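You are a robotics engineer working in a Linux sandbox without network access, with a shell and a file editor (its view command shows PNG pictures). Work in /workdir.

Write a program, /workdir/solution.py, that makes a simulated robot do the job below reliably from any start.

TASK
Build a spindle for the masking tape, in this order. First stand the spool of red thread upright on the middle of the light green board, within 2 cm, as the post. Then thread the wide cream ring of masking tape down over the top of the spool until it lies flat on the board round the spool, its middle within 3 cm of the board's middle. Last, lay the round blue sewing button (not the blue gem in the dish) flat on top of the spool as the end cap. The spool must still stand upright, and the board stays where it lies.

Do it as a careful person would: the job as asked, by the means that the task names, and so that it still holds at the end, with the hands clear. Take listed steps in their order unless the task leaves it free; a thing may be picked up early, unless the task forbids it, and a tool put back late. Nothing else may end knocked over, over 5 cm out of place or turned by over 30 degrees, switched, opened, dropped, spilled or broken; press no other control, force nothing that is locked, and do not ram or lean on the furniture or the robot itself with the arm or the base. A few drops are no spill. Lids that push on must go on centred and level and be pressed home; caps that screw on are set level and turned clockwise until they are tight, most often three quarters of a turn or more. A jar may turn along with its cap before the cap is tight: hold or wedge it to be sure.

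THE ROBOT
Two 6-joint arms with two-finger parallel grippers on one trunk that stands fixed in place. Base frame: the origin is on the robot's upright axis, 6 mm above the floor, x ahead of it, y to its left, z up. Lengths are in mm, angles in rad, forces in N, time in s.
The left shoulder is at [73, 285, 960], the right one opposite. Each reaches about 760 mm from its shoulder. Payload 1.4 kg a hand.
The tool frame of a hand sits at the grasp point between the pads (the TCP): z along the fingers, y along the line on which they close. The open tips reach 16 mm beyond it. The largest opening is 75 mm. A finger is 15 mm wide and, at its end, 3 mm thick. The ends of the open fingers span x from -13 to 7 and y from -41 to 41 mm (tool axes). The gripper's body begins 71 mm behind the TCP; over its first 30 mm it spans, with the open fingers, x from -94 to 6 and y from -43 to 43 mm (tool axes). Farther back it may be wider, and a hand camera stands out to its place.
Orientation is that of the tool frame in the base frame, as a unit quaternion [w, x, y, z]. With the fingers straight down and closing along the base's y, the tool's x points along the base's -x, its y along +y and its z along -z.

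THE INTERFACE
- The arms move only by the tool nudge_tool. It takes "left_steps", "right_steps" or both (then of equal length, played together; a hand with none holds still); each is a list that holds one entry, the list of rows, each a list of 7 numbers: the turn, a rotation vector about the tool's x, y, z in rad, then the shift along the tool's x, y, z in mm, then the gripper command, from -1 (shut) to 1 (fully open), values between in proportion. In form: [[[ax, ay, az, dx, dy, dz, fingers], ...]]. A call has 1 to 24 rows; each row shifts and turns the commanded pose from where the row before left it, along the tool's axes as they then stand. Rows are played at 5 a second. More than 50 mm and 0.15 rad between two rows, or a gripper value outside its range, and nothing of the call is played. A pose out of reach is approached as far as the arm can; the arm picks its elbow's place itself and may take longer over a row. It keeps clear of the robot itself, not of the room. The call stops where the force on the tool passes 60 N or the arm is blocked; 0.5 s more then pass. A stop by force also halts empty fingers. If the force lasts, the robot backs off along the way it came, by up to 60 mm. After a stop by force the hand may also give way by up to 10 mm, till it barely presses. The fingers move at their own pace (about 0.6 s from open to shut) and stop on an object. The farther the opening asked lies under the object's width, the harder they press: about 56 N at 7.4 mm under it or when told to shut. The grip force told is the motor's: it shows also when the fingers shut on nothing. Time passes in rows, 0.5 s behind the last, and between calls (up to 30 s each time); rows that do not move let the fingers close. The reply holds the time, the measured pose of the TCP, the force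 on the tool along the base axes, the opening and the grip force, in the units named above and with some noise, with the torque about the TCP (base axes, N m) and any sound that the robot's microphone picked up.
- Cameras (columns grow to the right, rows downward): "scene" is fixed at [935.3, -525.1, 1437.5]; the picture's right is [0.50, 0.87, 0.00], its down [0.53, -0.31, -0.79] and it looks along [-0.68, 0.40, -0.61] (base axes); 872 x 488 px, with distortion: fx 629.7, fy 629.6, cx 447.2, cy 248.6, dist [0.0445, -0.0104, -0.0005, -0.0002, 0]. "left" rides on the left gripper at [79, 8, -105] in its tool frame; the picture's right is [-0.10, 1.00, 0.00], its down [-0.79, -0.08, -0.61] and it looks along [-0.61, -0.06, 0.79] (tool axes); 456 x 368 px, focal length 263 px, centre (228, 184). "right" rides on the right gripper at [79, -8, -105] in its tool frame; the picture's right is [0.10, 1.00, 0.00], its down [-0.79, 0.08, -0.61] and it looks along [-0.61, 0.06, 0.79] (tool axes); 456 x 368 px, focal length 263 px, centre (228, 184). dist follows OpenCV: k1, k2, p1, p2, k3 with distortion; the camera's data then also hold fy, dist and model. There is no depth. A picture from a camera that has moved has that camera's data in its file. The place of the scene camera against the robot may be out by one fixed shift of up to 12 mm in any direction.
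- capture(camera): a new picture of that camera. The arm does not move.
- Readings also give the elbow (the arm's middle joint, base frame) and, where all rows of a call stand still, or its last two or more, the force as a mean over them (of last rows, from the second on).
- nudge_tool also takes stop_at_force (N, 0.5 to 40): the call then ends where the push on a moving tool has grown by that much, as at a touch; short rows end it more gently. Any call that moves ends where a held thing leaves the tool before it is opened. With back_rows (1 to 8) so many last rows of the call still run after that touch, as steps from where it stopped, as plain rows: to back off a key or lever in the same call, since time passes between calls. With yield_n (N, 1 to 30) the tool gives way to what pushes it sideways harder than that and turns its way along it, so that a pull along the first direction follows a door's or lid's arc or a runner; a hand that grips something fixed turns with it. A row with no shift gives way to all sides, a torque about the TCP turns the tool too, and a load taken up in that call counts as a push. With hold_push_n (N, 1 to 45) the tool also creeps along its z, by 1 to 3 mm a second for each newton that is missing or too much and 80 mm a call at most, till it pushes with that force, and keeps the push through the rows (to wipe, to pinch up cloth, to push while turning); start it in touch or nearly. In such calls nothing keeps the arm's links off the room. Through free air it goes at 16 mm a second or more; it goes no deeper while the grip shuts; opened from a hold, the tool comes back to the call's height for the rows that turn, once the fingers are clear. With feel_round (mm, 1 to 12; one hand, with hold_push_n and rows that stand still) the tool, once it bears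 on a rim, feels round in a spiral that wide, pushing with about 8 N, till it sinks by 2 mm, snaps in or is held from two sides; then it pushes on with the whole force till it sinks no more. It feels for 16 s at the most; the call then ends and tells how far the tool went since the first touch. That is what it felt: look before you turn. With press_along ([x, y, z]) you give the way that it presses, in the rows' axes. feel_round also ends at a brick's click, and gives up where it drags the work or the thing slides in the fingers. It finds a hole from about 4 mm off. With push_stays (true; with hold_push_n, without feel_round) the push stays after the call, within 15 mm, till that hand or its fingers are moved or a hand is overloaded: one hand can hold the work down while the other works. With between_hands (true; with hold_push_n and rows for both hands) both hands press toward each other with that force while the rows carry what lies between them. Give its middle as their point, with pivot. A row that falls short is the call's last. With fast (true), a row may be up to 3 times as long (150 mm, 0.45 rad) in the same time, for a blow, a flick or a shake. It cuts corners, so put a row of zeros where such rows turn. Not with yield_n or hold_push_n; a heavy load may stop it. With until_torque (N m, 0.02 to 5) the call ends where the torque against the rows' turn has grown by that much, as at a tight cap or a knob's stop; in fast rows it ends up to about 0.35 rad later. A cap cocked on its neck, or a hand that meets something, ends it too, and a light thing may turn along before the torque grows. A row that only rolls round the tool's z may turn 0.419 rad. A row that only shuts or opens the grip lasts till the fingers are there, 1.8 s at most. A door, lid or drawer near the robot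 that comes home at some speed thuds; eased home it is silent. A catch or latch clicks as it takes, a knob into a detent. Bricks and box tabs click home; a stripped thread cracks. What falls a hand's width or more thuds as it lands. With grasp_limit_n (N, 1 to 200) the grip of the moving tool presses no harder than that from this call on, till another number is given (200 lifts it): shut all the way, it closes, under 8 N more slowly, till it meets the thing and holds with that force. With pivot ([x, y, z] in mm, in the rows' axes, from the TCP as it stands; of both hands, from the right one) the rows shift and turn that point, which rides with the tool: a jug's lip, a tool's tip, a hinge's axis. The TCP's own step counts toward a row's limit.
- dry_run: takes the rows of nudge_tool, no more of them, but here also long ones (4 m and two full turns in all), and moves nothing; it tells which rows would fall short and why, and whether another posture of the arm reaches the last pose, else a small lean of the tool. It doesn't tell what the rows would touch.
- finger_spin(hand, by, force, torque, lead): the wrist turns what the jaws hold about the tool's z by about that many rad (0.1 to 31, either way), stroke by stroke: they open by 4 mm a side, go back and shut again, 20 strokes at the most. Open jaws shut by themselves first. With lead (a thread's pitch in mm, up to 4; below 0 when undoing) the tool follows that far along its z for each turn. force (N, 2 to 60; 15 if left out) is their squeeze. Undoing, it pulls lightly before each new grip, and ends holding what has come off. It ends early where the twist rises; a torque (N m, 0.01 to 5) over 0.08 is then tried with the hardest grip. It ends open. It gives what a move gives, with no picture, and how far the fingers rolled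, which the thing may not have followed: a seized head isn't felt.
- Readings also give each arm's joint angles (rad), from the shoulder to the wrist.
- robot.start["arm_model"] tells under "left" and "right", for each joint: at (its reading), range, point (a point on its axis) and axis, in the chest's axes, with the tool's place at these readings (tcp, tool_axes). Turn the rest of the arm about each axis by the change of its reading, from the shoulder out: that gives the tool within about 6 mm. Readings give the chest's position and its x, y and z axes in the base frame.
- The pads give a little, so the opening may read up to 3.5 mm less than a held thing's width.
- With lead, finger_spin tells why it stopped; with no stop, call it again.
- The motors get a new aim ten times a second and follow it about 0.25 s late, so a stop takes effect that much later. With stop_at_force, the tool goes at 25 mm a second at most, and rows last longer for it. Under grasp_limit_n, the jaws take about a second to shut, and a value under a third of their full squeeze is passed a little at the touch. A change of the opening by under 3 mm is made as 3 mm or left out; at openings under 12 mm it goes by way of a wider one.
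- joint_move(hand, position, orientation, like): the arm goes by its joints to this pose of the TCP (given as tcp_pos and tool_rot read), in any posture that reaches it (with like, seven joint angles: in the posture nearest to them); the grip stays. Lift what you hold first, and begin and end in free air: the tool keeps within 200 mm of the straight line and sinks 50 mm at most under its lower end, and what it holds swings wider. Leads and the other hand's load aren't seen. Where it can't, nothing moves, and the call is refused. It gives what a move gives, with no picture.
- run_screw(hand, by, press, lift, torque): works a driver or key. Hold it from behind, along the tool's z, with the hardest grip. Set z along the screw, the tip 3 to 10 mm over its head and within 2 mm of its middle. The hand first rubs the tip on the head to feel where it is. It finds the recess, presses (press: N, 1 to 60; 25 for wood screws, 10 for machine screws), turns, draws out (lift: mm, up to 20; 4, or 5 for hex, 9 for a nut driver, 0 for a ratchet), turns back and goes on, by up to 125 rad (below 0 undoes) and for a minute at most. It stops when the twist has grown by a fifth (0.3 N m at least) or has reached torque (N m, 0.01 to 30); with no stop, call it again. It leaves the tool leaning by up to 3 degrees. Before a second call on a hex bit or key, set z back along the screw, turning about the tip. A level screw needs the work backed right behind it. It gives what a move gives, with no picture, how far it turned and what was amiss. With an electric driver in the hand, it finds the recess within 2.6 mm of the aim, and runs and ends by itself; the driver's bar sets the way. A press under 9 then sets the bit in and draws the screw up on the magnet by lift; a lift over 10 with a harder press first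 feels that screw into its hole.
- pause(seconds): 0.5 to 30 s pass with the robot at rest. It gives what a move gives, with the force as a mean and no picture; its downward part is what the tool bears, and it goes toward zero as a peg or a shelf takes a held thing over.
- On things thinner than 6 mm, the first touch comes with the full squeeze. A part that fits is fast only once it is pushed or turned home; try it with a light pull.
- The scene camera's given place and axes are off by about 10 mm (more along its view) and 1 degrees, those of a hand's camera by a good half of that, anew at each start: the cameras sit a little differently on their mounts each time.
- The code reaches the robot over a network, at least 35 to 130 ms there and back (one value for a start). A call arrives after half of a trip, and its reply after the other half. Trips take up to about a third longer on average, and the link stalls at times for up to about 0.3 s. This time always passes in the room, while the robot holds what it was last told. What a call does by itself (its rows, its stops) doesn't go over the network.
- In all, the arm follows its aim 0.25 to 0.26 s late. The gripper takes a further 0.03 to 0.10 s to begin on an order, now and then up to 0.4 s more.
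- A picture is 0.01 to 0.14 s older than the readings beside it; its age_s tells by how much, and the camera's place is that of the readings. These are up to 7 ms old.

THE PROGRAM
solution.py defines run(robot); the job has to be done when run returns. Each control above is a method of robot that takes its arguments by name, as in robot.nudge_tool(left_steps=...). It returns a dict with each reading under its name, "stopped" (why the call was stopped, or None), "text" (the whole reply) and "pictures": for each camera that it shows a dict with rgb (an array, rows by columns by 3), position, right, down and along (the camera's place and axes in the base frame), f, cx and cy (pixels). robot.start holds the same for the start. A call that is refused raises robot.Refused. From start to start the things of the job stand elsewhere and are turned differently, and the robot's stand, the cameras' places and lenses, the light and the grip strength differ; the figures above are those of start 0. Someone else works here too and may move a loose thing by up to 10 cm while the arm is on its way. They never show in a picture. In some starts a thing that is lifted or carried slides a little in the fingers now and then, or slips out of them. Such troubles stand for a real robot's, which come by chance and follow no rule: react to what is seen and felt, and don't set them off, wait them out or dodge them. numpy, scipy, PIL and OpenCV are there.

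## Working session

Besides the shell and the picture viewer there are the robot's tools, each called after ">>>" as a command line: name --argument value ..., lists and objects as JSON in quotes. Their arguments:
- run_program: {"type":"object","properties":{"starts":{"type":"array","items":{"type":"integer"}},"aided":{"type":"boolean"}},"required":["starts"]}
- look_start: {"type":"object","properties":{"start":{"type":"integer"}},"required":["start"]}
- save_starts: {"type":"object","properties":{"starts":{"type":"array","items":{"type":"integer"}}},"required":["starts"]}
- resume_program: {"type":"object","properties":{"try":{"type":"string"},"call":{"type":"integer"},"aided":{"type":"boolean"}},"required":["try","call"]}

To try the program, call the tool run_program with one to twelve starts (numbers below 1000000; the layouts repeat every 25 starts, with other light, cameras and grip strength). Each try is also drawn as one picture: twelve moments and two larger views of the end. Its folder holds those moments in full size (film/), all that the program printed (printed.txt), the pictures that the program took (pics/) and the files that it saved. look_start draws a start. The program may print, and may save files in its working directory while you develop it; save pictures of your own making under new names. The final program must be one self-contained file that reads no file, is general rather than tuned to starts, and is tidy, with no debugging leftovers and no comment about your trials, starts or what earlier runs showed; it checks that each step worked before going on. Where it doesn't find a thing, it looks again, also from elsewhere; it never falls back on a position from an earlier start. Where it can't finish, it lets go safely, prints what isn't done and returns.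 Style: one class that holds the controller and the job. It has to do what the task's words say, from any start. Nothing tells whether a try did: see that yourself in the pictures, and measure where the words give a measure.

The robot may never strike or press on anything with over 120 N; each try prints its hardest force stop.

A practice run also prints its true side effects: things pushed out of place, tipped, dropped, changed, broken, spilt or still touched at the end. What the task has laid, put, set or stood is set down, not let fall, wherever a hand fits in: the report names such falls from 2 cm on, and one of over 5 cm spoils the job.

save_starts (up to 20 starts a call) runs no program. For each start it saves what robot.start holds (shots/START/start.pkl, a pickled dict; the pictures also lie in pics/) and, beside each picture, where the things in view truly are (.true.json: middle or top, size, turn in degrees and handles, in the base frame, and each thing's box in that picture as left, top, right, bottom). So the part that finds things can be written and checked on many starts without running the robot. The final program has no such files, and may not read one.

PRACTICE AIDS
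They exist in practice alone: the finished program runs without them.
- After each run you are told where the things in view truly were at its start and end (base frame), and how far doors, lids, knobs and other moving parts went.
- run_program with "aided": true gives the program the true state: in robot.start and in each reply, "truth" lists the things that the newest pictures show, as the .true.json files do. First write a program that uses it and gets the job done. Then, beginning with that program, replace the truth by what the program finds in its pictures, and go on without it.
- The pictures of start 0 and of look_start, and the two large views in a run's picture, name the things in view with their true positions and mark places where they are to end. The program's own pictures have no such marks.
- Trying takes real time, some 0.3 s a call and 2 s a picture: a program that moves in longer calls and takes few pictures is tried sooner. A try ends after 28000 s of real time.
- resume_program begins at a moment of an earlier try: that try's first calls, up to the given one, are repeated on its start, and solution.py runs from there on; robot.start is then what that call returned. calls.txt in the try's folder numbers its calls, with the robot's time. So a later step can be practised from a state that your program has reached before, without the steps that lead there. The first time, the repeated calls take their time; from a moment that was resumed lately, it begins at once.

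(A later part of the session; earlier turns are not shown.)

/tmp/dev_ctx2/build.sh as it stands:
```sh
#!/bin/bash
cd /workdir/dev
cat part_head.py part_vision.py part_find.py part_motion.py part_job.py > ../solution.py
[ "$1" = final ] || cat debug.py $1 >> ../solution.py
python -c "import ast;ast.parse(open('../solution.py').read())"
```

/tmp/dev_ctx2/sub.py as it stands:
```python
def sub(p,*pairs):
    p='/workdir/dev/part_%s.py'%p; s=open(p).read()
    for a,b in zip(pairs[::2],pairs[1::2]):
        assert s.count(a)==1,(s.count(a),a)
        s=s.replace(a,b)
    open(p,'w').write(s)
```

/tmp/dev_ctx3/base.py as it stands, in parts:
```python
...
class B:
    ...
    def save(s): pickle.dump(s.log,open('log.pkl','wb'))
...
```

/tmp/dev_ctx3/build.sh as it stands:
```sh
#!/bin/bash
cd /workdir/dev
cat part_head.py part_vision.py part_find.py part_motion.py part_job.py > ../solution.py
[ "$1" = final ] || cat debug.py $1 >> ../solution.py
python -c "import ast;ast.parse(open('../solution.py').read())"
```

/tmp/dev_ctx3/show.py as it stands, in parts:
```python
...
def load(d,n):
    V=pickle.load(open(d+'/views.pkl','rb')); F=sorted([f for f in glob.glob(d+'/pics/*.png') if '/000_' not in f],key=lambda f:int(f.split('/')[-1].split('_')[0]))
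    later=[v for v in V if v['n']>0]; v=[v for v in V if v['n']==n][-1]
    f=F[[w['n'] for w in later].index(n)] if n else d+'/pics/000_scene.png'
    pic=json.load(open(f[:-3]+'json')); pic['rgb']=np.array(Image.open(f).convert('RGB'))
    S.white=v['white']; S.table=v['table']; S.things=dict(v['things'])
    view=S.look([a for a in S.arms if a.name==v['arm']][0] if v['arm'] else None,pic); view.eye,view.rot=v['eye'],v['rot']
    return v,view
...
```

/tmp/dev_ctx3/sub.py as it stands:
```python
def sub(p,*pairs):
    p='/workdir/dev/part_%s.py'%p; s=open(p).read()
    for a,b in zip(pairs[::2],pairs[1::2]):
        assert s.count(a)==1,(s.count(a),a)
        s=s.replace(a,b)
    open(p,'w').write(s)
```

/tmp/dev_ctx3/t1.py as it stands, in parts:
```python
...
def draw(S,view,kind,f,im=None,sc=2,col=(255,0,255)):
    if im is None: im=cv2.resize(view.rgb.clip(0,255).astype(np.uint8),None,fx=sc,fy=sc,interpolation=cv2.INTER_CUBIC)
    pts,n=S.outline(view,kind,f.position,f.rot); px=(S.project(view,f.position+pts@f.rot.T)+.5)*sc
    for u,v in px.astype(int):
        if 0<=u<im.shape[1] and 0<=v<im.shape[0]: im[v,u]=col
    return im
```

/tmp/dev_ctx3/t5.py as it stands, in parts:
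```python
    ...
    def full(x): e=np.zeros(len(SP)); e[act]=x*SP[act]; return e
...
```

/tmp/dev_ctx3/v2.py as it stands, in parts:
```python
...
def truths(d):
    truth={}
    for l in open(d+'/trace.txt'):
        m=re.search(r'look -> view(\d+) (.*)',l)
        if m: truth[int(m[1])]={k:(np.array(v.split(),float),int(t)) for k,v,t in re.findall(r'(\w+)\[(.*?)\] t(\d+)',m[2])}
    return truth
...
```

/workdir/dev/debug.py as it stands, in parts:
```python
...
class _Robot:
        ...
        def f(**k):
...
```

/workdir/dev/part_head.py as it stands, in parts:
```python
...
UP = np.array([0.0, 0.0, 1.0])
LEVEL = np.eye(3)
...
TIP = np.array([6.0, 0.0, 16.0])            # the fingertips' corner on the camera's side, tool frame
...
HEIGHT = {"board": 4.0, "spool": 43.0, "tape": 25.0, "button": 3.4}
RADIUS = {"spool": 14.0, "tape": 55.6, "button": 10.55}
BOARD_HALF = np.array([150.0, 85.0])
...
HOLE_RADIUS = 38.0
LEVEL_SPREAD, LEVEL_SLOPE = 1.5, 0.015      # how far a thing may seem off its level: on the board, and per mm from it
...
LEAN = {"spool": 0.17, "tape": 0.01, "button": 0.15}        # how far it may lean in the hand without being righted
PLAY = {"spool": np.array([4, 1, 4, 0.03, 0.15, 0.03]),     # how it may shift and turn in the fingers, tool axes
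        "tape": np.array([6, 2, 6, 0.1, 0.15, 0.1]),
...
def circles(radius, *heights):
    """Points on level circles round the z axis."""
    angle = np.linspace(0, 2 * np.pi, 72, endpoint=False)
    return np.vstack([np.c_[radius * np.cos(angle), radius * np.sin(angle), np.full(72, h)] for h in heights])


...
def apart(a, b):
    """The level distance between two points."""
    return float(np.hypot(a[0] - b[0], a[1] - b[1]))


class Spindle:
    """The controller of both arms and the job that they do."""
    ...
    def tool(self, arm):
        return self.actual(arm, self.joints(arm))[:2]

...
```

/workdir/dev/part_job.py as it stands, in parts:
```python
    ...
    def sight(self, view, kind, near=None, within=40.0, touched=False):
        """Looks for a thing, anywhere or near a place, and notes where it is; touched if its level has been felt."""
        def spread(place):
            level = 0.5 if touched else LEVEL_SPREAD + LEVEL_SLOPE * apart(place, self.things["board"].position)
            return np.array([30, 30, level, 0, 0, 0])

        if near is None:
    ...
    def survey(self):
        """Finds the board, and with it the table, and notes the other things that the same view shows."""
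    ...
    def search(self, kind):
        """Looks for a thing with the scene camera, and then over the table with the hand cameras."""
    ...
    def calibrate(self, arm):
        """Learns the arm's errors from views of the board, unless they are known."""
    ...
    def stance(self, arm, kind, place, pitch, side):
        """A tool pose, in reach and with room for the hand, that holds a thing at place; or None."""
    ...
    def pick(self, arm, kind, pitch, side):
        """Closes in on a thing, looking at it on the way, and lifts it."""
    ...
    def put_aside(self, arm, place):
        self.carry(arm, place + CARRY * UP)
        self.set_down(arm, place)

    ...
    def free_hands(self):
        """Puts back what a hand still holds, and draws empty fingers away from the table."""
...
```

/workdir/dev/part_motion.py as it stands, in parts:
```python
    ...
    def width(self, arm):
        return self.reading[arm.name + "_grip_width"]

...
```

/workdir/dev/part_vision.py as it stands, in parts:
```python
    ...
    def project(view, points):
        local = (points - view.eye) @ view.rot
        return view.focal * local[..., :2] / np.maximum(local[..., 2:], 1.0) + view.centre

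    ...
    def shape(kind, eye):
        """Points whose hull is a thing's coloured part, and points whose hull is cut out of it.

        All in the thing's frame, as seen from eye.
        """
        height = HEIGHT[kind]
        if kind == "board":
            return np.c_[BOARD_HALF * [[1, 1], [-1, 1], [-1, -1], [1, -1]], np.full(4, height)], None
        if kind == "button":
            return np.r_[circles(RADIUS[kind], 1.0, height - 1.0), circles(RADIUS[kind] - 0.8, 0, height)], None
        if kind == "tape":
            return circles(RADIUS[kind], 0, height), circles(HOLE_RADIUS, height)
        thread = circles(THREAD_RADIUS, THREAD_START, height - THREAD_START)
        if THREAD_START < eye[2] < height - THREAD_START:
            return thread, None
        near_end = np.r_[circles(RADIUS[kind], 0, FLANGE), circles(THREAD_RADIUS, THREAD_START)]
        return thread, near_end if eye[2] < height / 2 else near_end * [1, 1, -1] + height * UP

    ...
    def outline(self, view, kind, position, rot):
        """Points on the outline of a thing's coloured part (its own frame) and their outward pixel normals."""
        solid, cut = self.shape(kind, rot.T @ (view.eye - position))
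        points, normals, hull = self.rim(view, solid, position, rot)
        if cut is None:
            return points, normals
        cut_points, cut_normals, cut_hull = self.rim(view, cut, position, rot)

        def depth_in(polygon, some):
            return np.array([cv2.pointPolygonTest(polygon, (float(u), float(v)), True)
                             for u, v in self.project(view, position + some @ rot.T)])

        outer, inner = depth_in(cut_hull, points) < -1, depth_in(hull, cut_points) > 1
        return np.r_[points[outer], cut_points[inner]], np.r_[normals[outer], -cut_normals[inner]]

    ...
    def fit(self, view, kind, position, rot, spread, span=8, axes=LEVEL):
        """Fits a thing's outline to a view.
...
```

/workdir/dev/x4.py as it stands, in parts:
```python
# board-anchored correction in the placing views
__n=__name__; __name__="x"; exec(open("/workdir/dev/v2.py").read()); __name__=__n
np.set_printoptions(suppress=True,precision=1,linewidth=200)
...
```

View /tmp/m.png

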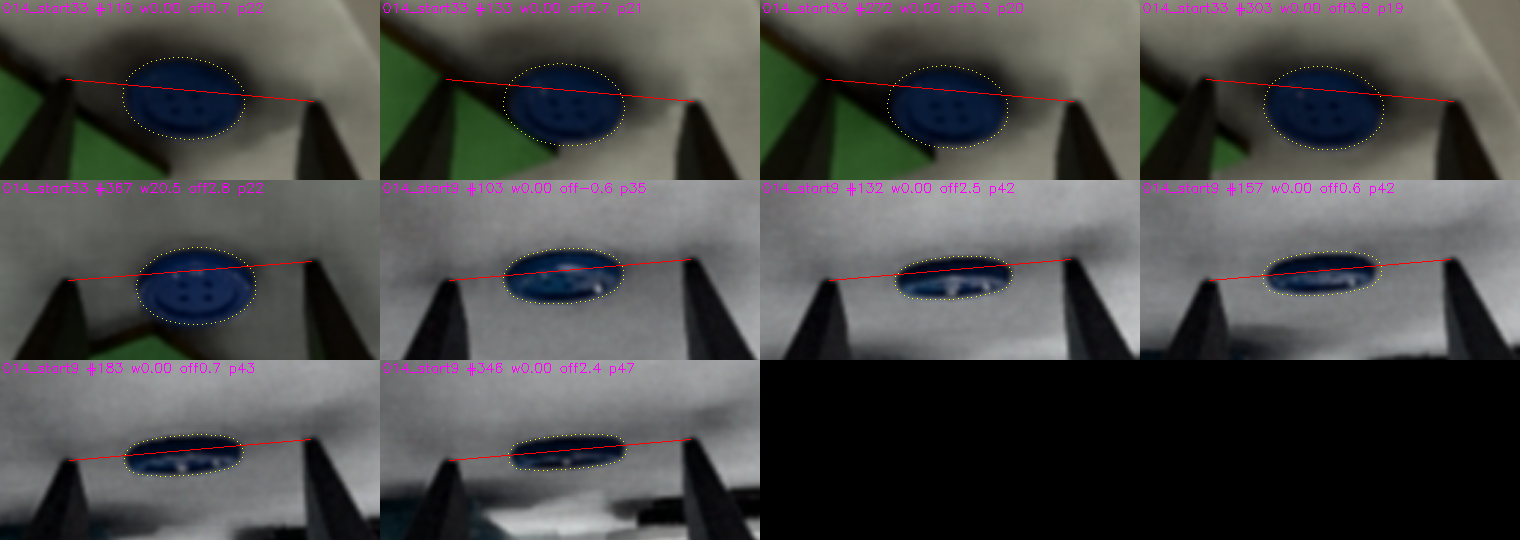

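```bash
cd /workdir/dev && python - <<'EOF'
exec(open('sub.py').read())
sub('vision',
'''            return np.c_[BOARD_HALF * [[1, 1], [-1, 1], [-1, -1], [1, -1]], np.full(4, height)], None
''','''            corners = np.c_[BOARD_HALF * [[1, 1], [-1, 1], [-1, -1], [1, -1]], np.full(4, height)]
            return np.vstack(np.linspace(corners, np.roll(corners, 1, 0), 12)), None
''',
'''            return circles(RADIUS[kind], 0, height), circles(HOLE_RADIUS, height)
''','''            hole_shows = eye[2] - height > 0.1 * np.linalg.norm(eye)
            return circles(RADIUS[kind], 0, height), circles(HOLE_RADIUS, height) if hole_shows else None
''',
'''        solid, cut = self.shape(kind, rot.T @ (view.eye - position))
        points, normals, hull''','''        solid, cut = self.shape(kind, rot.T @ (view.eye - position))
        solid = solid[(position + solid @ rot.T - view.eye) @ view.rot[:, 2] > 40]
        if len(solid) < 8:
            return solid, None
        points, normals, hull''')
sub('head','"spool": np.array([4, 1, 4, 0.03, 0.15, 0.03]),','"spool": np.array([4, 1, 4, 0.03, 0.05, 0.03]),')
sub('job','''            level = 0.5 if touched else LEVEL_SPREAD + LEVEL_SLOPE * apart(place, self.things["board"].position)
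            return np.array([30, 30, level, 0, 0, 0])
''','''            level = LEVEL_SPREAD + bool(view.arm) * LEVEL_SLOPE * apart(place, self.things["board"].position)
            return np.array([30, 30, 0.5 if touched else level, 0, 0, 0])
''')
EOF
cat > hack5.py <<'EOF'

def HACK(robot):
    S=Spindle(robot); S.survey(); arm=S.arms[1]; S.calibrate(arm)
    base=Spindle.hold; home=S.things['button'].position.copy()
    S.things.pop('spool',None); S.things.pop('tape',None)
    for p in (36,45,24):
        pitch=np.radians(p)
        for extra in (3,5,7,1,-1,-3):
            inward=np.array([np.cos(pitch),0,-np.sin(pitch)])
            S.hold=lambda k,pp,s: TIP+extra*inward
            if 'button' not in S.things: S.refuted['button']=[]; S.search('button')
            if not S.stance(arm,'button',S.things['button'].position,pitch,1): print(p,extra,'no stance'); continue
            try:
                S.pick(arm,'button',pitch,1)
                R=S.tool(arm)[1]; h=arm.held
                print(p,extra,'held w',S.width(arm),'inward %.1f up %.1f tilt %.1f'%((h.position-TIP)@inward,(R@(h.position-TIP))[2],np.degrees(np.arccos((R@h.rot)[2,2]))))
                S.put_aside(arm,np.r_[home[:2],h.origin[2]])
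            except InterruptedError as e:
                print(p,extra,e)
                try: S.free_hands()
                except InterruptedError as e: print(e)
EOF
./build.sh hack5.py; cd ..; cat > dev/x5.py <<'EOF'
__n=__name__; __name__="x"; exec(open("/workdir/dev/v2.py").read()); __name__=__n
for d,n,k,near in (('014_start31',44,'tape',[591.4,-287.2,799.7]),('014_start31',44,'tape',[585,-290,785.]),('014_start31',68,'tape',[585.1,-291.3,784.5]),('014_start39',28,'board',0),('014_start31',29,'board',0)):
    v,view=load('runs/'+d,n)
    if k=='board':
        b=S.things['board']; f=S.fit(view,k,b.position,b.rot,np.repeat([6,.02],3),span=32); print(f.position-b.position,f.score,f.share,np.sqrt(np.diag(f.covariance)))
    else:
        S.refuted={k:[] for k in RADIUS}; f=S.sight(view,k,np.array(near),140); print(f and (f.position,f.score,f.share))
EOF
python dev/x5.py
```

```text
None
(array([ 584.39, -293.06,  785.15]), np.float64(0.8818181818181818), np.float64(0.7461538461538462))
(array([ 585.61, -291.71,  785.1 ]), np.float64(0.9602272727272727), np.float64(0.7041666666666667))
[-2.76  1.03 -2.57] 0.8913043478260869 0.17083333333333334 [3.86 5.17 1.41 0.   0.01 0.02]
[-2.63  1.77 -1.31] 0.9375 0.25 [1.31 2.04 0.57 0.01 0.   0.01]
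```

>>> run_program --starts '[9,34,3,1,12,32,59,26]' --aided true

```text
start 9: the program ran to its end; ended at 484 s after 460 calls; force stops 0; side effects: none; picture: runs/015_start9/film.png
truly, at the start (base frame, mm): thread spool middle [653.0, -268.0, 803.0], turned 5.0 degrees; small green backdrop board middle [567.0, 23.0, 784.0], turned -107.0 degrees; masking tape middle [517.0, -294.0, 794.0], turned -69.0 degrees; button middle [674.0, 244.0, 783.0], turned 136.0 degrees
truly, at the end (base frame, mm): thread spool middle [653.0, -268.0, 803.0], turned 5.0 degrees; small green backdrop board middle [567.0, 23.0, 784.0], turned -107.0 degrees; masking tape middle [517.0, -294.0, 794.0], turned -69.0 degrees; button middle [687.0, 236.0, 783.0], turned 96.0 degrees; soaking bowl middle [840.0, 152.0, 811.0], turned -95.0 degrees; kitchen scale tare button middle [893.0, 253.0, 801.0], slid to -0.0 (shut 0.0, open 2.0); spoon middle [762.0, -12.0, 791.0], turned -87.0 degrees; kitchen scale middle [983.0, 300.0, 791.0], turned -95.0 degrees; bead bowl middle [896.0, -24.0, 810.0], turned -95.0 degrees
truly, parts that move: kitchen scale tare button slides from 0 (shut) to 2 (open) mm: -0 at the start, -0 to -0 on the way, -0 at the end
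36 3 held w 20.9 inward 4.1 up -0.2 tilt 1.1
36 5 held w 19.1 inward 8.6 up -1.7 tilt 1.8
36 7 held w 20.5 inward 7.3 up -1.5 tilt 3.3
36 1 the fingers missed the button
36 -1 the fingers missed the button
36 -3 the button needs another grip
45 3 held w 20.7 inward 2.6 up -1.1 tilt 0.5
45 5 held w 20.5 inward 5.7 up -1.0 tilt 1.2
45 7 held w 20.5 inward 5.8 up -1.1 tilt 0.9
45 1 held w 20.7 inward 1.6 up -1.7 tilt 1.2
45 -1 held w 20.5 inward -1.6 up -1.0 tilt 0.4
45 -3 the fingers missed the button
24 3 no stance
24 5 no stance
24 7 no stance
24 1 no stance
24 -1 no stance
24 -3 no stance
calls 460 real 509

start 34: the program ran to its end; ended at 428 s after 400 calls; force stops 0; side effects: none; picture: runs/015_start34/film.png
truly, at the start (base frame, mm): thread spool middle [653.0, -268.0, 803.0], turned 5.0 degrees; small green backdrop board middle [567.0, 23.0, 784.0], turned -107.0 degrees; masking tape middle [517.0, -294.0, 794.0], turned -69.0 degrees; button middle [674.0, 244.0, 783.0], turned 136.0 degrees
truly, at the end (base frame, mm): thread spool middle [653.0, -268.0, 803.0], turned 5.0 degrees; small green backdrop board middle [567.0, 23.0, 784.0], turned -107.0 degrees; masking tape middle [517.0, -294.0, 794.0], turned -69.0 degrees; button middle [702.0, 233.0, 783.0], turned -160.0 degrees; soaking bowl middle [840.0, 152.0, 811.0], turned -95.0 degrees; kitchen scale tare button middle [893.0, 253.0, 801.0], slid to -0.0 (shut 0.0, open 2.0); spoon middle [762.0, -12.0, 791.0], turned -87.0 degrees; kitchen scale middle [983.0, 300.0, 791.0], turned -95.0 degrees; bead bowl middle [896.0, -24.0, 810.0], turned -95.0 degrees
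truly, parts that move: kitchen scale tare button slides from 0 (shut) to 2 (open) mm: -0 at the start, -0 to -0 on the way, -0 at the end
36 3 the button is not where it was
36 5 held w 21.0 inward 5.5 up 0.0 tilt 1.1
36 7 held w 20.4 inward 7.8 up -0.6 tilt 4.8
36 1 held w 20.4 inward 1.8 up -0.1 tilt 1.6
36 -1 the button slipped out of the fingers
36 -3 no stance
45 3 held w 20.7 inward 4.5 up -0.7 tilt 2.0
45 5 held w 20.7 inward 6.4 up -1.7 tilt 1.8
45 7 held w 19.2 inward 9.4 up -1.6 tilt 1.7
45 1 held w 20.7 inward 2.7 up -0.8 tilt 2.6
45 -1 the fingers missed the button
45 -3 the fingers missed the button
24 3 no stance
24 5 no stance
24 7 no stance
24 1 no stance
24 -1 no stance
24 -3 no stance
calls 400 real 461

start 3: the program ran to its end; ended at 707 s after 631 calls; force stops 0; side effects: none; picture: runs/015_start3/film.png
truly, at the start (base frame, mm): thread spool middle [669.0, -220.0, 804.0], turned 30.0 degrees; small green backdrop board middle [582.0, 36.0, 784.0], turned -121.0 degrees; masking tape middle [551.0, -293.0, 795.0], turned 41.0 degrees; button middle [517.0, 297.0, 784.0], turned 70.0 degrees
truly, at the end (base frame, mm): thread spool middle [669.0, -220.0, 804.0], turned 30.0 degrees; small green backdrop board middle [582.0, 36.0, 784.0], turned -121.0 degrees; masking tape middle [551.0, -293.0, 795.0], turned 41.0 degrees; button middle [522.0, 295.0, 784.0], turned 79.0 degrees; soaking bowl middle [856.0, 162.0, 812.0], turned -94.0 degrees; kitchen scale tare button middle [907.0, 264.0, 801.0], slid to -0.0 (shut 0.0, open 2.0); spoon middle [778.0, -2.0, 791.0], turned -86.0 degrees
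truly, parts that move: kitchen scale tare button slides from 0 (shut) to 2 (open) mm: -0 at the start, -0 to -0 on the way, -0 at the end
36 3 held w 20.8 inward 1.3 up -0.1 tilt 0.8
36 5 held w 20.4 inward 6.7 up -0.2 tilt 0.8
36 7 held w 19.9 inward 6.9 up -1.5 tilt 4.7
36 1 the button slipped out of the fingers
36 -1 held w 20.8 inward 0.4 up -0.2 tilt 1.0
36 -3 the fingers missed the button
45 3 held w 21.0 inward 0.8 up -0.8 tilt 0.8
45 5 held w 21.0 inward 4.3 up -1.6 tilt 2.7
45 7 held w 20.2 inward 6.1 up -0.9 tilt 0.5
45 1 held w 21.0 inward 0.8 up -0.9 tilt 1.0
45 -1 held w 21.0 inward -0.5 up -0.8 tilt 0.1
45 -3 the fingers missed the button
24 3 held w 21.0 inward 2.9 up -0.0 tilt 3.0
24 5 held w 19.3 inward 6.5 up -0.0 tilt 2.0
24 7 held w 19.3 inward 7.3 up -0.1 tilt 1.7
24 1 held w 21.0 inward 0.4 up -0.3 tilt 2.4
24 -1 held w 20.6 inward -1.6 up 0.2 tilt 1.4
24 -3 held w 20.6 inward -5.1 up -0.1 tilt 1.8
calls 631 real 743

start 1: the program crashed; ended at 599 s after 552 calls; force stops 0; side effects: button on the floor; picture: runs/015_start1/film.png
truly, at the start (base frame, mm): thread spool middle [601.0, -379.0, 798.0], turned -166.0 degrees; small green backdrop board middle [491.0, -23.0, 779.0], turned -93.0 degrees; masking tape middle [435.0, -271.0, 789.0], turned -38.0 degrees; button middle [531.0, 270.0, 778.0], turned -13.0 degrees
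truly, at the end (base frame, mm): thread spool middle [601.0, -379.0, 798.0], turned -166.0 degrees; small green backdrop board middle [491.0, -23.0, 779.0], turned -93.0 degrees; masking tape middle [435.0, -271.0, 789.0], turned -38.0 degrees; spoon middle [667.0, -67.0, 786.0], turned -87.0 degrees; soaking bowl middle [746.0, 97.0, 806.0], turned -95.0 degrees; bead bowl middle [802.0, -78.0, 805.0], turned -95.0 degrees; water bead pouch middle [744.0, -261.0, 783.0]; orange tape liner middle [722.0, -374.0, 787.0], its own corners [[670.0, -348.0, 787.0], [670.0, -400.0, 787.0], [774.0, -400.0, 787.0], [775.0, -349.0, 787.0]], 100% lying open
truly, parts that move: kitchen scale tare button slides from 0 (shut) to 2 (open) mm: -0 at the start, -0 to -0 on the way, -0 at the end; rubber roll turns from 0 (shut) to 360 (open) degrees: 0 at the start, 0 to 0 on the way, 0 at the end
36 3 the button is not where it was
36 5 held w 20.5 inward 4.6 up -0.5 tilt 0.9
36 7 held w 20.5 inward 6.0 up -0.3 tilt 1.2
36 1 the fingers missed the button
36 -1 the fingers missed the button
36 -3 the fingers missed the button
45 3 held w 20.9 inward 1.1 up -0.5 tilt 2.0
45 5 held w 20.9 inward 4.5 up -1.1 tilt 0.8
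45 7 held w 20.2 inward 6.7 up -1.0 tilt 1.0
45 1 held w 20.9 inward 1.1 up -1.2 tilt 0.9
45 -1 the button slipped out of the fingers
45 -3 the fingers missed the button
24 3 held w 20.5 inward 4.5 up -1.1 tilt 1.5
24 5 the button slipped out of the fingers
24 7 the fingers missed the button
24 1 the button is not where it was
calls 552 real 602
Traceback (most recent call last):
  File "solution.py", line 1096, in run
    if 'HACK' in globals(): HACK(_Robot(robot))
                            ~~~~^^^^^^^^^^^^^^^
  File "solution.py", line 1110, in HACK
    if 'button' not in S.things: S.refuted['button']=[]; S.search('button')
                                                         ~~~~~~~~^^^^^^^^^^
  File "solution.py", line 1061, in g
    try: r=f(self,*a,**k)
           ~^^^^^^^^^^^^^
  File "solution.py", line 709, in search
    raise RuntimeError(f"the {kind} is nowhere to be seen")
RuntimeError: the button is nowhere to be seen

start 12: the program ran to its end; ended at 568 s after 505 calls; force stops 0; side effects: none; picture: runs/015_start12/film.png
truly, at the start (base frame, mm): thread spool middle [640.0, -211.0, 811.0], turned 103.0 degrees; small green backdrop board middle [460.0, -8.0, 792.0], turned -102.0 degrees; masking tape middle [519.0, -430.0, 802.0], turned -89.0 degrees; button middle [490.0, 278.0, 792.0], turned 118.0 degrees
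truly, at the end (base frame, mm): thread spool middle [640.0, -211.0, 811.0], turned 103.0 degrees; small green backdrop board middle [460.0, -8.0, 792.0], turned -102.0 degrees; masking tape middle [519.0, -430.0, 802.0], turned -89.0 degrees; button middle [497.0, 275.0, 792.0], turned 149.0 degrees; soaking bowl middle [759.0, 144.0, 819.0], turned -90.0 degrees; kitchen scale tare button middle [803.0, 250.0, 809.0], slid to -0.0 (shut 0.0, open 2.0); spoon middle [695.0, -26.0, 799.0], turned -82.0 degrees; kitchen scale middle [888.0, 305.0, 799.0], turned -90.0 degrees
truly, parts that move: kitchen scale tare button slides from 0 (shut) to 2 (open) mm: -0 at the start, -0 to -0 on the way, -0 at the end
36 3 held w 20.8 inward 3.3 up -0.1 tilt 0.6
36 5 held w 20.8 inward 5.1 up -0.4 tilt 0.7
36 7 held w 20.4 inward 7.7 up -0.2 tilt 0.5
36 1 held w 20.8 inward 1.5 up -0.0 tilt 0.6
36 -1 the button slipped out of the fingers
36 -3 the fingers missed the button
45 3 held w 20.8 inward 2.3 up -0.9 tilt 0.5
45 5 held w 20.8 inward 2.8 up -1.1 tilt 0.2
45 7 held w 20.4 inward 7.7 up -0.8 tilt 0.4
45 1 the button slipped out of the fingers
45 -1 the fingers missed the button
45 -3 the fingers missed the button
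24 3 held w 20.8 inward 4.3 up -0.3 tilt 1.7
24 5 held w 20.8 inward 4.0 up -0.2 tilt 1.2
24 7 the fingers missed the button
24 1 held w 20.8 inward -0.6 up -0.2 tilt 1.3
24 -1 held w 20.8 inward -2.4 up -0.1 tilt 0.8
24 -3 held w 20.4 inward -4.2 up -0.6 tilt 0.7
calls 505 real 615

start 32: the program ran to its end; ended at 593 s after 573 calls; force stops 0; side effects: none; picture: runs/015_start32/film.png
truly, at the start (base frame, mm): thread spool middle [632.0, -377.0, 806.0], turned -156.0 degrees; small green backdrop board middle [557.0, -24.0, 787.0], turned -96.0 degrees; masking tape middle [503.0, -264.0, 797.0], turned -1.0 degrees; button middle [573.0, 251.0, 787.0], turned -108.0 degrees
truly, at the end (base frame, mm): thread spool middle [632.0, -377.0, 806.0], turned -156.0 degrees; small green backdrop board middle [557.0, -24.0, 787.0], turned -96.0 degrees; masking tape middle [503.0, -264.0, 797.0], turned -1.0 degrees; button middle [582.0, 247.0, 787.0], turned -110.0 degrees; soaking bowl middle [803.0, 123.0, 814.0], turned -96.0 degrees; kitchen scale tare button middle [857.0, 223.0, 804.0], slid to -0.0 (shut 0.0, open 2.0); spoon middle [721.0, -40.0, 794.0], turned -88.0 degrees; kitchen scale middle [948.0, 269.0, 794.0], turned -96.0 degrees; bead bowl middle [856.0, -53.0, 813.0], turned -96.0 degrees
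truly, parts that move: kitchen scale tare button slides from 0 (shut) to 2 (open) mm: -0 at the start, -0 to -0 on the way, -0 at the end
36 3 the button is not where it was
36 5 the button is not where it was
36 7 held w 20.5 inward 6.9 up -0.4 tilt 1.0
36 1 held w 20.5 inward 1.8 up -0.4 tilt 0.3
36 -1 held w 20.5 inward -0.8 up -0.1 tilt 0.2
36 -3 the button is not where it was
45 3 held w 20.5 inward 4.2 up -0.4 tilt 0.1
45 5 held w 20.5 inward 4.6 up -2.7 tilt 11.6
45 7 held w 20.5 inward 5.8 up -2.7 tilt 13.7
45 1 the button is not where it was
45 -1 the button is not where it was
45 -3 the fingers missed the button
24 3 held w 18.8 inward 6.1 up -2.3 tilt 3.0
24 5 held w 19.9 inward 5.3 up -0.4 tilt 4.4
24 7 the fingers missed the button
24 1 held w 20.7 inward 2.7 up -0.3 tilt 2.8
24 -1 held w 20.5 inward -2.1 up 0.9 tilt 2.0
24 -3 held w 20.5 inward -2.9 up 0.3 tilt 1.3
calls 573 real 619

start 59: the program ran to its end; ended at 388 s after 364 calls; force stops 0; side effects: none; picture: runs/015_start59/film.png
truly, at the start (base frame, mm): thread spool middle [653.0, -268.0, 803.0], turned 5.0 degrees; small green backdrop board middle [567.0, 23.0, 784.0], turned -107.0 degrees; masking tape middle [517.0, -294.0, 794.0], turned -69.0 degrees; button middle [674.0, 244.0, 783.0], turned 136.0 degrees
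truly, at the end (base frame, mm): thread spool middle [653.0, -268.0, 803.0], turned 5.0 degrees; small green backdrop board middle [567.0, 23.0, 784.0], turned -107.0 degrees; masking tape middle [517.0, -294.0, 794.0], turned -69.0 degrees; button middle [689.0, 238.0, 783.0], turned 92.0 degrees; soaking bowl middle [840.0, 152.0, 811.0], turned -95.0 degrees; spoon middle [762.0, -12.0, 791.0], turned -87.0 degrees; kitchen scale middle [983.0, 300.0, 791.0], turned -95.0 degrees; bead bowl middle [896.0, -24.0, 810.0], turned -95.0 degrees
truly, parts that move: kitchen scale tare button slides from 0 (shut) to 2 (open) mm: -0 at the start, -0 to -0 on the way, -0 at the end
36 3 held w 21.0 inward 2.7 up -0.5 tilt 0.9
36 5 held w 20.6 inward 5.8 up -0.4 tilt 0.6
36 7 the fingers do not come to rest beside the button
36 1 the fingers missed the button
36 -1 the fingers missed the button
36 -3 the button needs another grip
45 3 held w 20.6 inward 4.8 up -2.3 tilt 1.6
45 5 held w 20.8 inward 4.9 up -0.2 tilt 0.1
45 7 held w 20.8 inward 4.3 up -0.9 tilt 0.8
45 1 held w 20.5 inward -0.9 up -0.6 tilt 1.3
45 -1 held w 20.5 inward -1.1 up -1.2 tilt 1.4
45 -3 the fingers missed the button
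24 3 no stance
24 5 no stance
24 7 no stance
24 1 no stance
24 -1 no stance
24 -3 no stance
calls 364 real 429

start 26: the program ran to its end; ended at 586 s after 536 calls; force stops 0; side effects: none; picture: runs/015_start26/film.png
truly, at the start (base frame, mm): thread spool middle [601.0, -379.0, 798.0], turned -166.0 degrees; small green backdrop board middle [491.0, -23.0, 779.0], turned -93.0 degrees; masking tape middle [435.0, -271.0, 789.0], turned -38.0 degrees; button middle [531.0, 270.0, 778.0], turned -13.0 degrees
truly, at the end (base frame, mm): thread spool middle [601.0, -379.0, 798.0], turned -166.0 degrees; small green backdrop board middle [491.0, -23.0, 779.0], turned -93.0 degrees; masking tape middle [435.0, -271.0, 789.0], turned -38.0 degrees; button middle [539.0, 263.0, 778.0], turned 20.0 degrees; soaking bowl middle [746.0, 97.0, 806.0], turned -95.0 degrees; kitchen scale tare button middle [799.0, 198.0, 796.0], slid to -0.0 (shut 0.0, open 2.0); kitchen scale middle [889.0, 246.0, 786.0], turned -95.0 degrees; spoon middle [667.0, -67.0, 786.0], turned -87.0 degrees; bead bowl middle [802.0, -78.0, 805.0], turned -95.0 degrees
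truly, parts that move: kitchen scale tare button slides from 0 (shut) to 2 (open) mm: -0 at the start, -0 to -0 on the way, -0 at the end
36 3 held w 20.9 inward 2.5 up -1.1 tilt 4.3
36 5 held w 20.9 inward 3.9 up -1.1 tilt 4.3
36 7 held w 20.6 inward 5.4 up -0.2 tilt 0.6
36 1 held w 20.5 inward 0.5 up 0.3 tilt 1.5
36 -1 the button slipped out of the fingers
36 -3 the fingers missed the button
45 3 the button is not where it was
45 5 held w 20.6 inward 6.6 up -0.3 tilt 0.2
45 7 held w 19.3 inward 7.8 up -0.7 tilt 0.3
45 1 the button is not where it was
45 -1 the button is not where it was
45 -3 the button is not where it was
24 3 held w 21.0 inward 0.7 up -0.1 tilt 4.1
24 5 held w 19.4 inward 6.8 up -0.7 tilt 2.3
24 7 held w 20.0 inward 5.5 up -0.1 tilt 3.5
24 1 held w 21.0 inward 1.0 up -0.2 tilt 3.1
24 -1 held w 21.0 inward 0.5 up 0.0 tilt 3.2
24 -3 held w 20.5 inward -4.3 up -0.1 tilt 1.5
calls 536 real 633
```

```bash
cd /workdir && for s in 32 26 34 1; do echo == $s; grep -B4 "XX.*not where" runs/015_start$s/trace.txt | grep -v "settle\|^--" | sed 's/^ *//; s/spool\[.*tape\[[^]]*\] t0//' | cut -c1-140; done; echo; grep -B3 "XX.*not where" runs/014_start28/trace.txt runs/014_start37/trace.txt runs/014_start33/trace.txt -h | cut -c1-170
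```

```text
== 32
#16 sight(view16, button, [578.0 237.0 810.9], 140, False) -> <[592.4 241.2 810.3] tilt 0.0 s0.95/0.95> 
#17 travel(left, [561.6 244.6 867.2], R(p36.0), clearance=10, pace=12) -> None calls 1 err [1.238 -0.832 -0.469]
#18 look -> view18  button[580.1 238.0 811.2] t0
#18 sight(view18, button, [592.4 241.2 810.3], 140, False) -> <[578.8 241.7 813.7] tilt 0.0 s1.00/1.00> 
XX #18 pick InterruptedError('the button is not where it was')
#23 sight(view23, button, [578.8 241.7 813.7], 140, False) -> <[590.2 240.7 812.5] tilt 0.0 s0.93/0.93> 
#24 travel(left, [561.4 243.9 869.4], R(p36.0), clearance=10, pace=12) -> None calls 1 err [-0.335 0.506 -0.425]
#25 look -> view25  button[580.1 238.0 811.2] t0
#25 sight(view25, button, [590.2 240.7 812.5], 140, False) -> <[577.8 242.2 815.7] tilt 0.0 s1.00/1.00> 
XX #25 pick InterruptedError('the button is not where it was')
#117 sight(view117, button, [578.0 237.0 812.3], 140, False) -> <[595.1 236.0 813.4] tilt 0.0 s0.92/0.92> 
#118 travel(left, [558.4 240.3 870.3], R(p36.0), clearance=10, pace=12) -> None calls 1 err [1.159 0.052 0.940]
#119 look -> view119  button[586.1 235.0 811.2] t0
#119 sight(view119, button, [595.1 236.0 813.4], 140, False) -> <[583.1 238.5 815.3] tilt 0.0 s0.98/0.98> 
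XX #119 pick InterruptedError('the button is not where it was')
#268 move(left, [567.9 238.8 827.5], R(p45.0), pace=4) -> None calls 1 err [1.9 -0.3 6.1]
#275 lower(left, 828.54, patience=5) -> None calls 8 at [572.3 237.8 829.1] F [2.6, -0.9, -0.7] lag [0.001 -0.001 0.003 -0.001 0.001 0.001]
#276 look -> view276  button[582.1 235.0 811.2] t0
#276 sight(view276, button, [579.1 238.1 813.8], 140, True) -> None 
XX #276 pick InterruptedError('the button is not where it was')
#295 move(left, [566.0 238.9 827.9], R(p44.7), pace=4) -> None calls 1 err [2.1 0.4 5.4]
#300 lower(left, 828.90, patience=5) -> None calls 6 at [568.4 238.5 829.3] F [-0.5, -0.2, -0.4] lag [0.000 0.001 0.001 -0.001 -0.001 0.002]
#301 look -> view301  button[582.1 235.0 811.2] t0
#301 sight(view301, button, [579.4 238.1 813.9], 140, True) -> None 
XX #301 pick InterruptedError('the button is not where it was')
== 26
#192 move(left, [557.5 246.5 794.3], R(p44.9), pace=4) -> None calls 1 err [1.3 0.4 4.3]
#198 lower(left, 795.30, patience=5) -> None calls 7 at [558.9 245.3 795.8] F [-0.8, 0.6, 0.8] lag [-0.002 0.002 0.002 -0.001 -0.001 0.001]
#199 look -> view199  button[570.5 243.3 780.2] t0
#199 sight(view199, button, [565.1 245.2 780.3], 140, True) -> None 
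XX #199 pick InterruptedError('the button is not where it was')
#289 move(left, [518.6 251.4 795.4], R(p44.9), pace=4) -> None calls 1 err [2.068 -0.139 1.387]
#293 lower(left, 796.37, patience=5) -> None calls 5 at [520.7 252.2 795.2] F [-0.4, -0.5, 1.4] lag [0.000 0.001 0.000 -0.001 -0.001 0.002]
#294 look -> view294  button[529.5 249.3 780.2] t0
#294 sight(view294, button, [525.7 251.0 779.7], 140, True) -> None 
XX #294 pick InterruptedError('the button is not where it was')
#305 move(left, [515.8 252.2 796.3], R(p44.9), pace=4) -> None calls 1 err [0.817 -0.298 1.191]
#309 lower(left, 797.29, patience=5) -> None calls 5 at [516.1 252.3 795.6] F [-1.6, 0.2, -1.1] lag [0.000 0.003 0.000 -0.004 -0.003 0.002]
#310 look -> view310  button[529.5 249.3 780.2] t0
#310 sight(view310, button, [524.1 252.6 780.0], 140, True) -> None 
XX #310 pick InterruptedError('the button is not where it was')
#321 move(left, [513.8 255.9 795.6], R(p45.1), pace=4) -> None calls 1 err [2.2 -0.1 3.1]
#326 lower(left, 796.64, patience=5) -> None calls 6 at [516.7 255.6 795.3] F [-3.1, -1.1, 0.9] lag [-0.002 -0.001 0.001 0.000 -0.001 -0.000
#327 look -> view327  button[529.5 249.3 780.2] t0
#327 sight(view327, button, [523.7 254.0 780.1], 140, True) -> None 
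XX #327 pick InterruptedError('the button is not where it was')
== 34
#16 sight(view16, button, [699.8 237.4 772.0], 140, False) -> <[690.6 244.2 773.6] tilt 0.0 s1.00/1.00> 
#17 travel(left, [659.8 247.0 830.5], R(p36.0), clearance=10, pace=12) -> None calls 1 err [-0.504 -0.418 -0.489]
#18 look -> view18  button[698.4 178.1 771.3] t0
#18 sight(view18, button, [690.6 244.2 773.6], 140, False) -> <[683.0 191.1 772.4] tilt 0.0 s1.00/1.00> 
XX #18 pick InterruptedError('the button is not where it was')
== 1
#16 sight(view16, button, [542.9 289.2 784.5], 140, False) -> <[543.3 299.1 785.9] tilt 0.0 s1.00/1.00> 
#17 travel(left, [512.3 299.1 842.8], R(p36.0), clearance=10, pace=12) -> None calls 1 err [-0.891 -1.181 -0.430]
#18 look -> view18  button[570.9 351.0 783.8] t0
#18 sight(view18, button, [543.3 299.1 785.9], 140, False) -> <[562.3 353.1 784.5] tilt 0.0 s1.00/1.00> 
XX #18 pick InterruptedError('the button is not where it was')
#502 t539 pick(left, button, 0.42, 1)
#504 travel(left, [501.8 289.1 911.3], R(p24.0), clearance=10, pace=30) -> None calls 1 err [1.684 -0.408 2.259]
#505 look -> view505  button[239.9 314.0 3.8] t0
#505 sight(view505, button, [550.6 287.9 784.6], 140, False) -> None 
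XX #505 pick InterruptedError('the button is not where it was')

    #99 travel(left, [512.7 309.6 866.1], R(p30.0), clearance=10, pace=12) -> None calls 1 err [-2.325 -1.338 -1.559]
    #100 look -> view100 spool[607.2 48.9 810.0] t0 tape[606.2 53.9 810.0] t0 button[555.2 254.9 805.8] t0
    #100 sight(view100, button, [542.1 310.2 805.9], 140, False) -> <[549.0 273.5 804.9] tilt 0.0 s0.94/0.94> 
    XX #100 pick InterruptedError('the button is not where it was')
--
    #46 travel(right, [537.5 -371.0 871.6], R(p12.0), clearance=10, pace=12) -> None calls 1 err [-1.8 0.6 -3.0]
    #47 look -> view47 spool[480.1 9.1 800.0] t0 tape[448.1 -389.9 796.0] t0 button[509.1 293.1 796.8] t0
    #47 sight(view47, tape, [543.2 -419.2 801.2], 140, False) -> None 
    XX #47 pick InterruptedError('the tape is not where it was')
--
    #47 travel(right, [539.6 -356.4 858.1], R(p20.0), clearance=10, pace=12) -> None calls 1 err [0.157 1.218 0.127]
    #48 look -> view48 spool[512.8 -6.5 784.7] t0 tape[487.8 -367.5 780.7] t0 button[401.8 118.5 781.5] t0
    #48 sight(view48, tape, [552.9 -405.1 790.0], 140, False) -> <[498.4 -371.7 785.8] tilt 0.0 s0.93/0.45> 
    XX #48 pick InterruptedError('the tape is not where it was')
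```

```bash
cd /workdir && cat > dev/x6.py <<'EOF'
__n=__name__; __name__="x"; exec(open("/workdir/dev/v2.py").read()); __name__=__n
tiles=[]
for a in sys.argv[1:]:
    d,n,k=a.split(':'); n=int(n); v,view=load('runs/'+d,n); t=truths('runs/'+d)[n][k][0]
    fs=[f for kk,f in v.get('fits',[]) if kk==k]; print(a,[f and (f.position,round(f.score,2)) for f in fs])
    f=max([f for f in fs if f],key=lambda f:f.share,default=SimpleNamespace(position=t,rot=LEVEL))
    c=S.project(view,f.position+UP*HEIGHT[k]/2); r=40 if k=='button' else 80; sc=400//(2*r); c=np.clip(c.astype(int),r,np.array(view.rgb.shape[1::-1])-r)
    im=cv2.resize(view.rgb.clip(0,255).astype(np.uint8),None,fx=sc,fy=sc,interpolation=cv2.INTER_CUBIC); draw(S,view,k,f,im,sc,(255,255,0))
    lk=cv2.resize((np.dstack([view.like['robot'],view.like[k]*0,view.like[k]])*255).astype(np.uint8),None,fx=sc,fy=sc,interpolation=cv2.INTER_NEAREST)
    h=r*3//5 if k=='button' else r
    tiles.append(np.vstack([x[(c[1]-h)*sc:(c[1]+h)*sc,(c[0]-r)*sc:(c[0]+r)*sc] for x in (im,lk)]))
while len(tiles)%4: tiles.append(tiles[0]*0)
Image.fromarray(np.vstack([np.hstack(tiles[i:i+4]) for i in range(0,len(tiles),4)])).save('/tmp/m.png')
EOF
python dev/x6.py 015_start32:16:button 015_start32:18:button 015_start32:276:button 015_start32:301:button 015_start26:199:button 015_start26:294:button 015_start26:310:button 015_start26:327:button
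```

```text
015_start32:16:button [(array([592.4 , 241.24, 810.3 ]), np.float64(0.95)), (array([592.96, 241.17, 809.89]), np.float64(0.95))]
015_start32:18:button [(array([578.77, 241.75, 813.68]), np.float64(1.0)), (array([578.65, 241.76, 813.76]), np.float64(1.0))]
015_start32:276:button [(array([558.92, 239.32, 813.78]), np.float64(0.17)), (array([559.05, 241.57, 813.78]), np.float64(0.16))]
015_start32:301:button [None, None]
015_start26:199:button [None, None]
015_start26:294:button [None, None]
015_start26:310:button [None, None]
015_start26:327:button [None, None]
```

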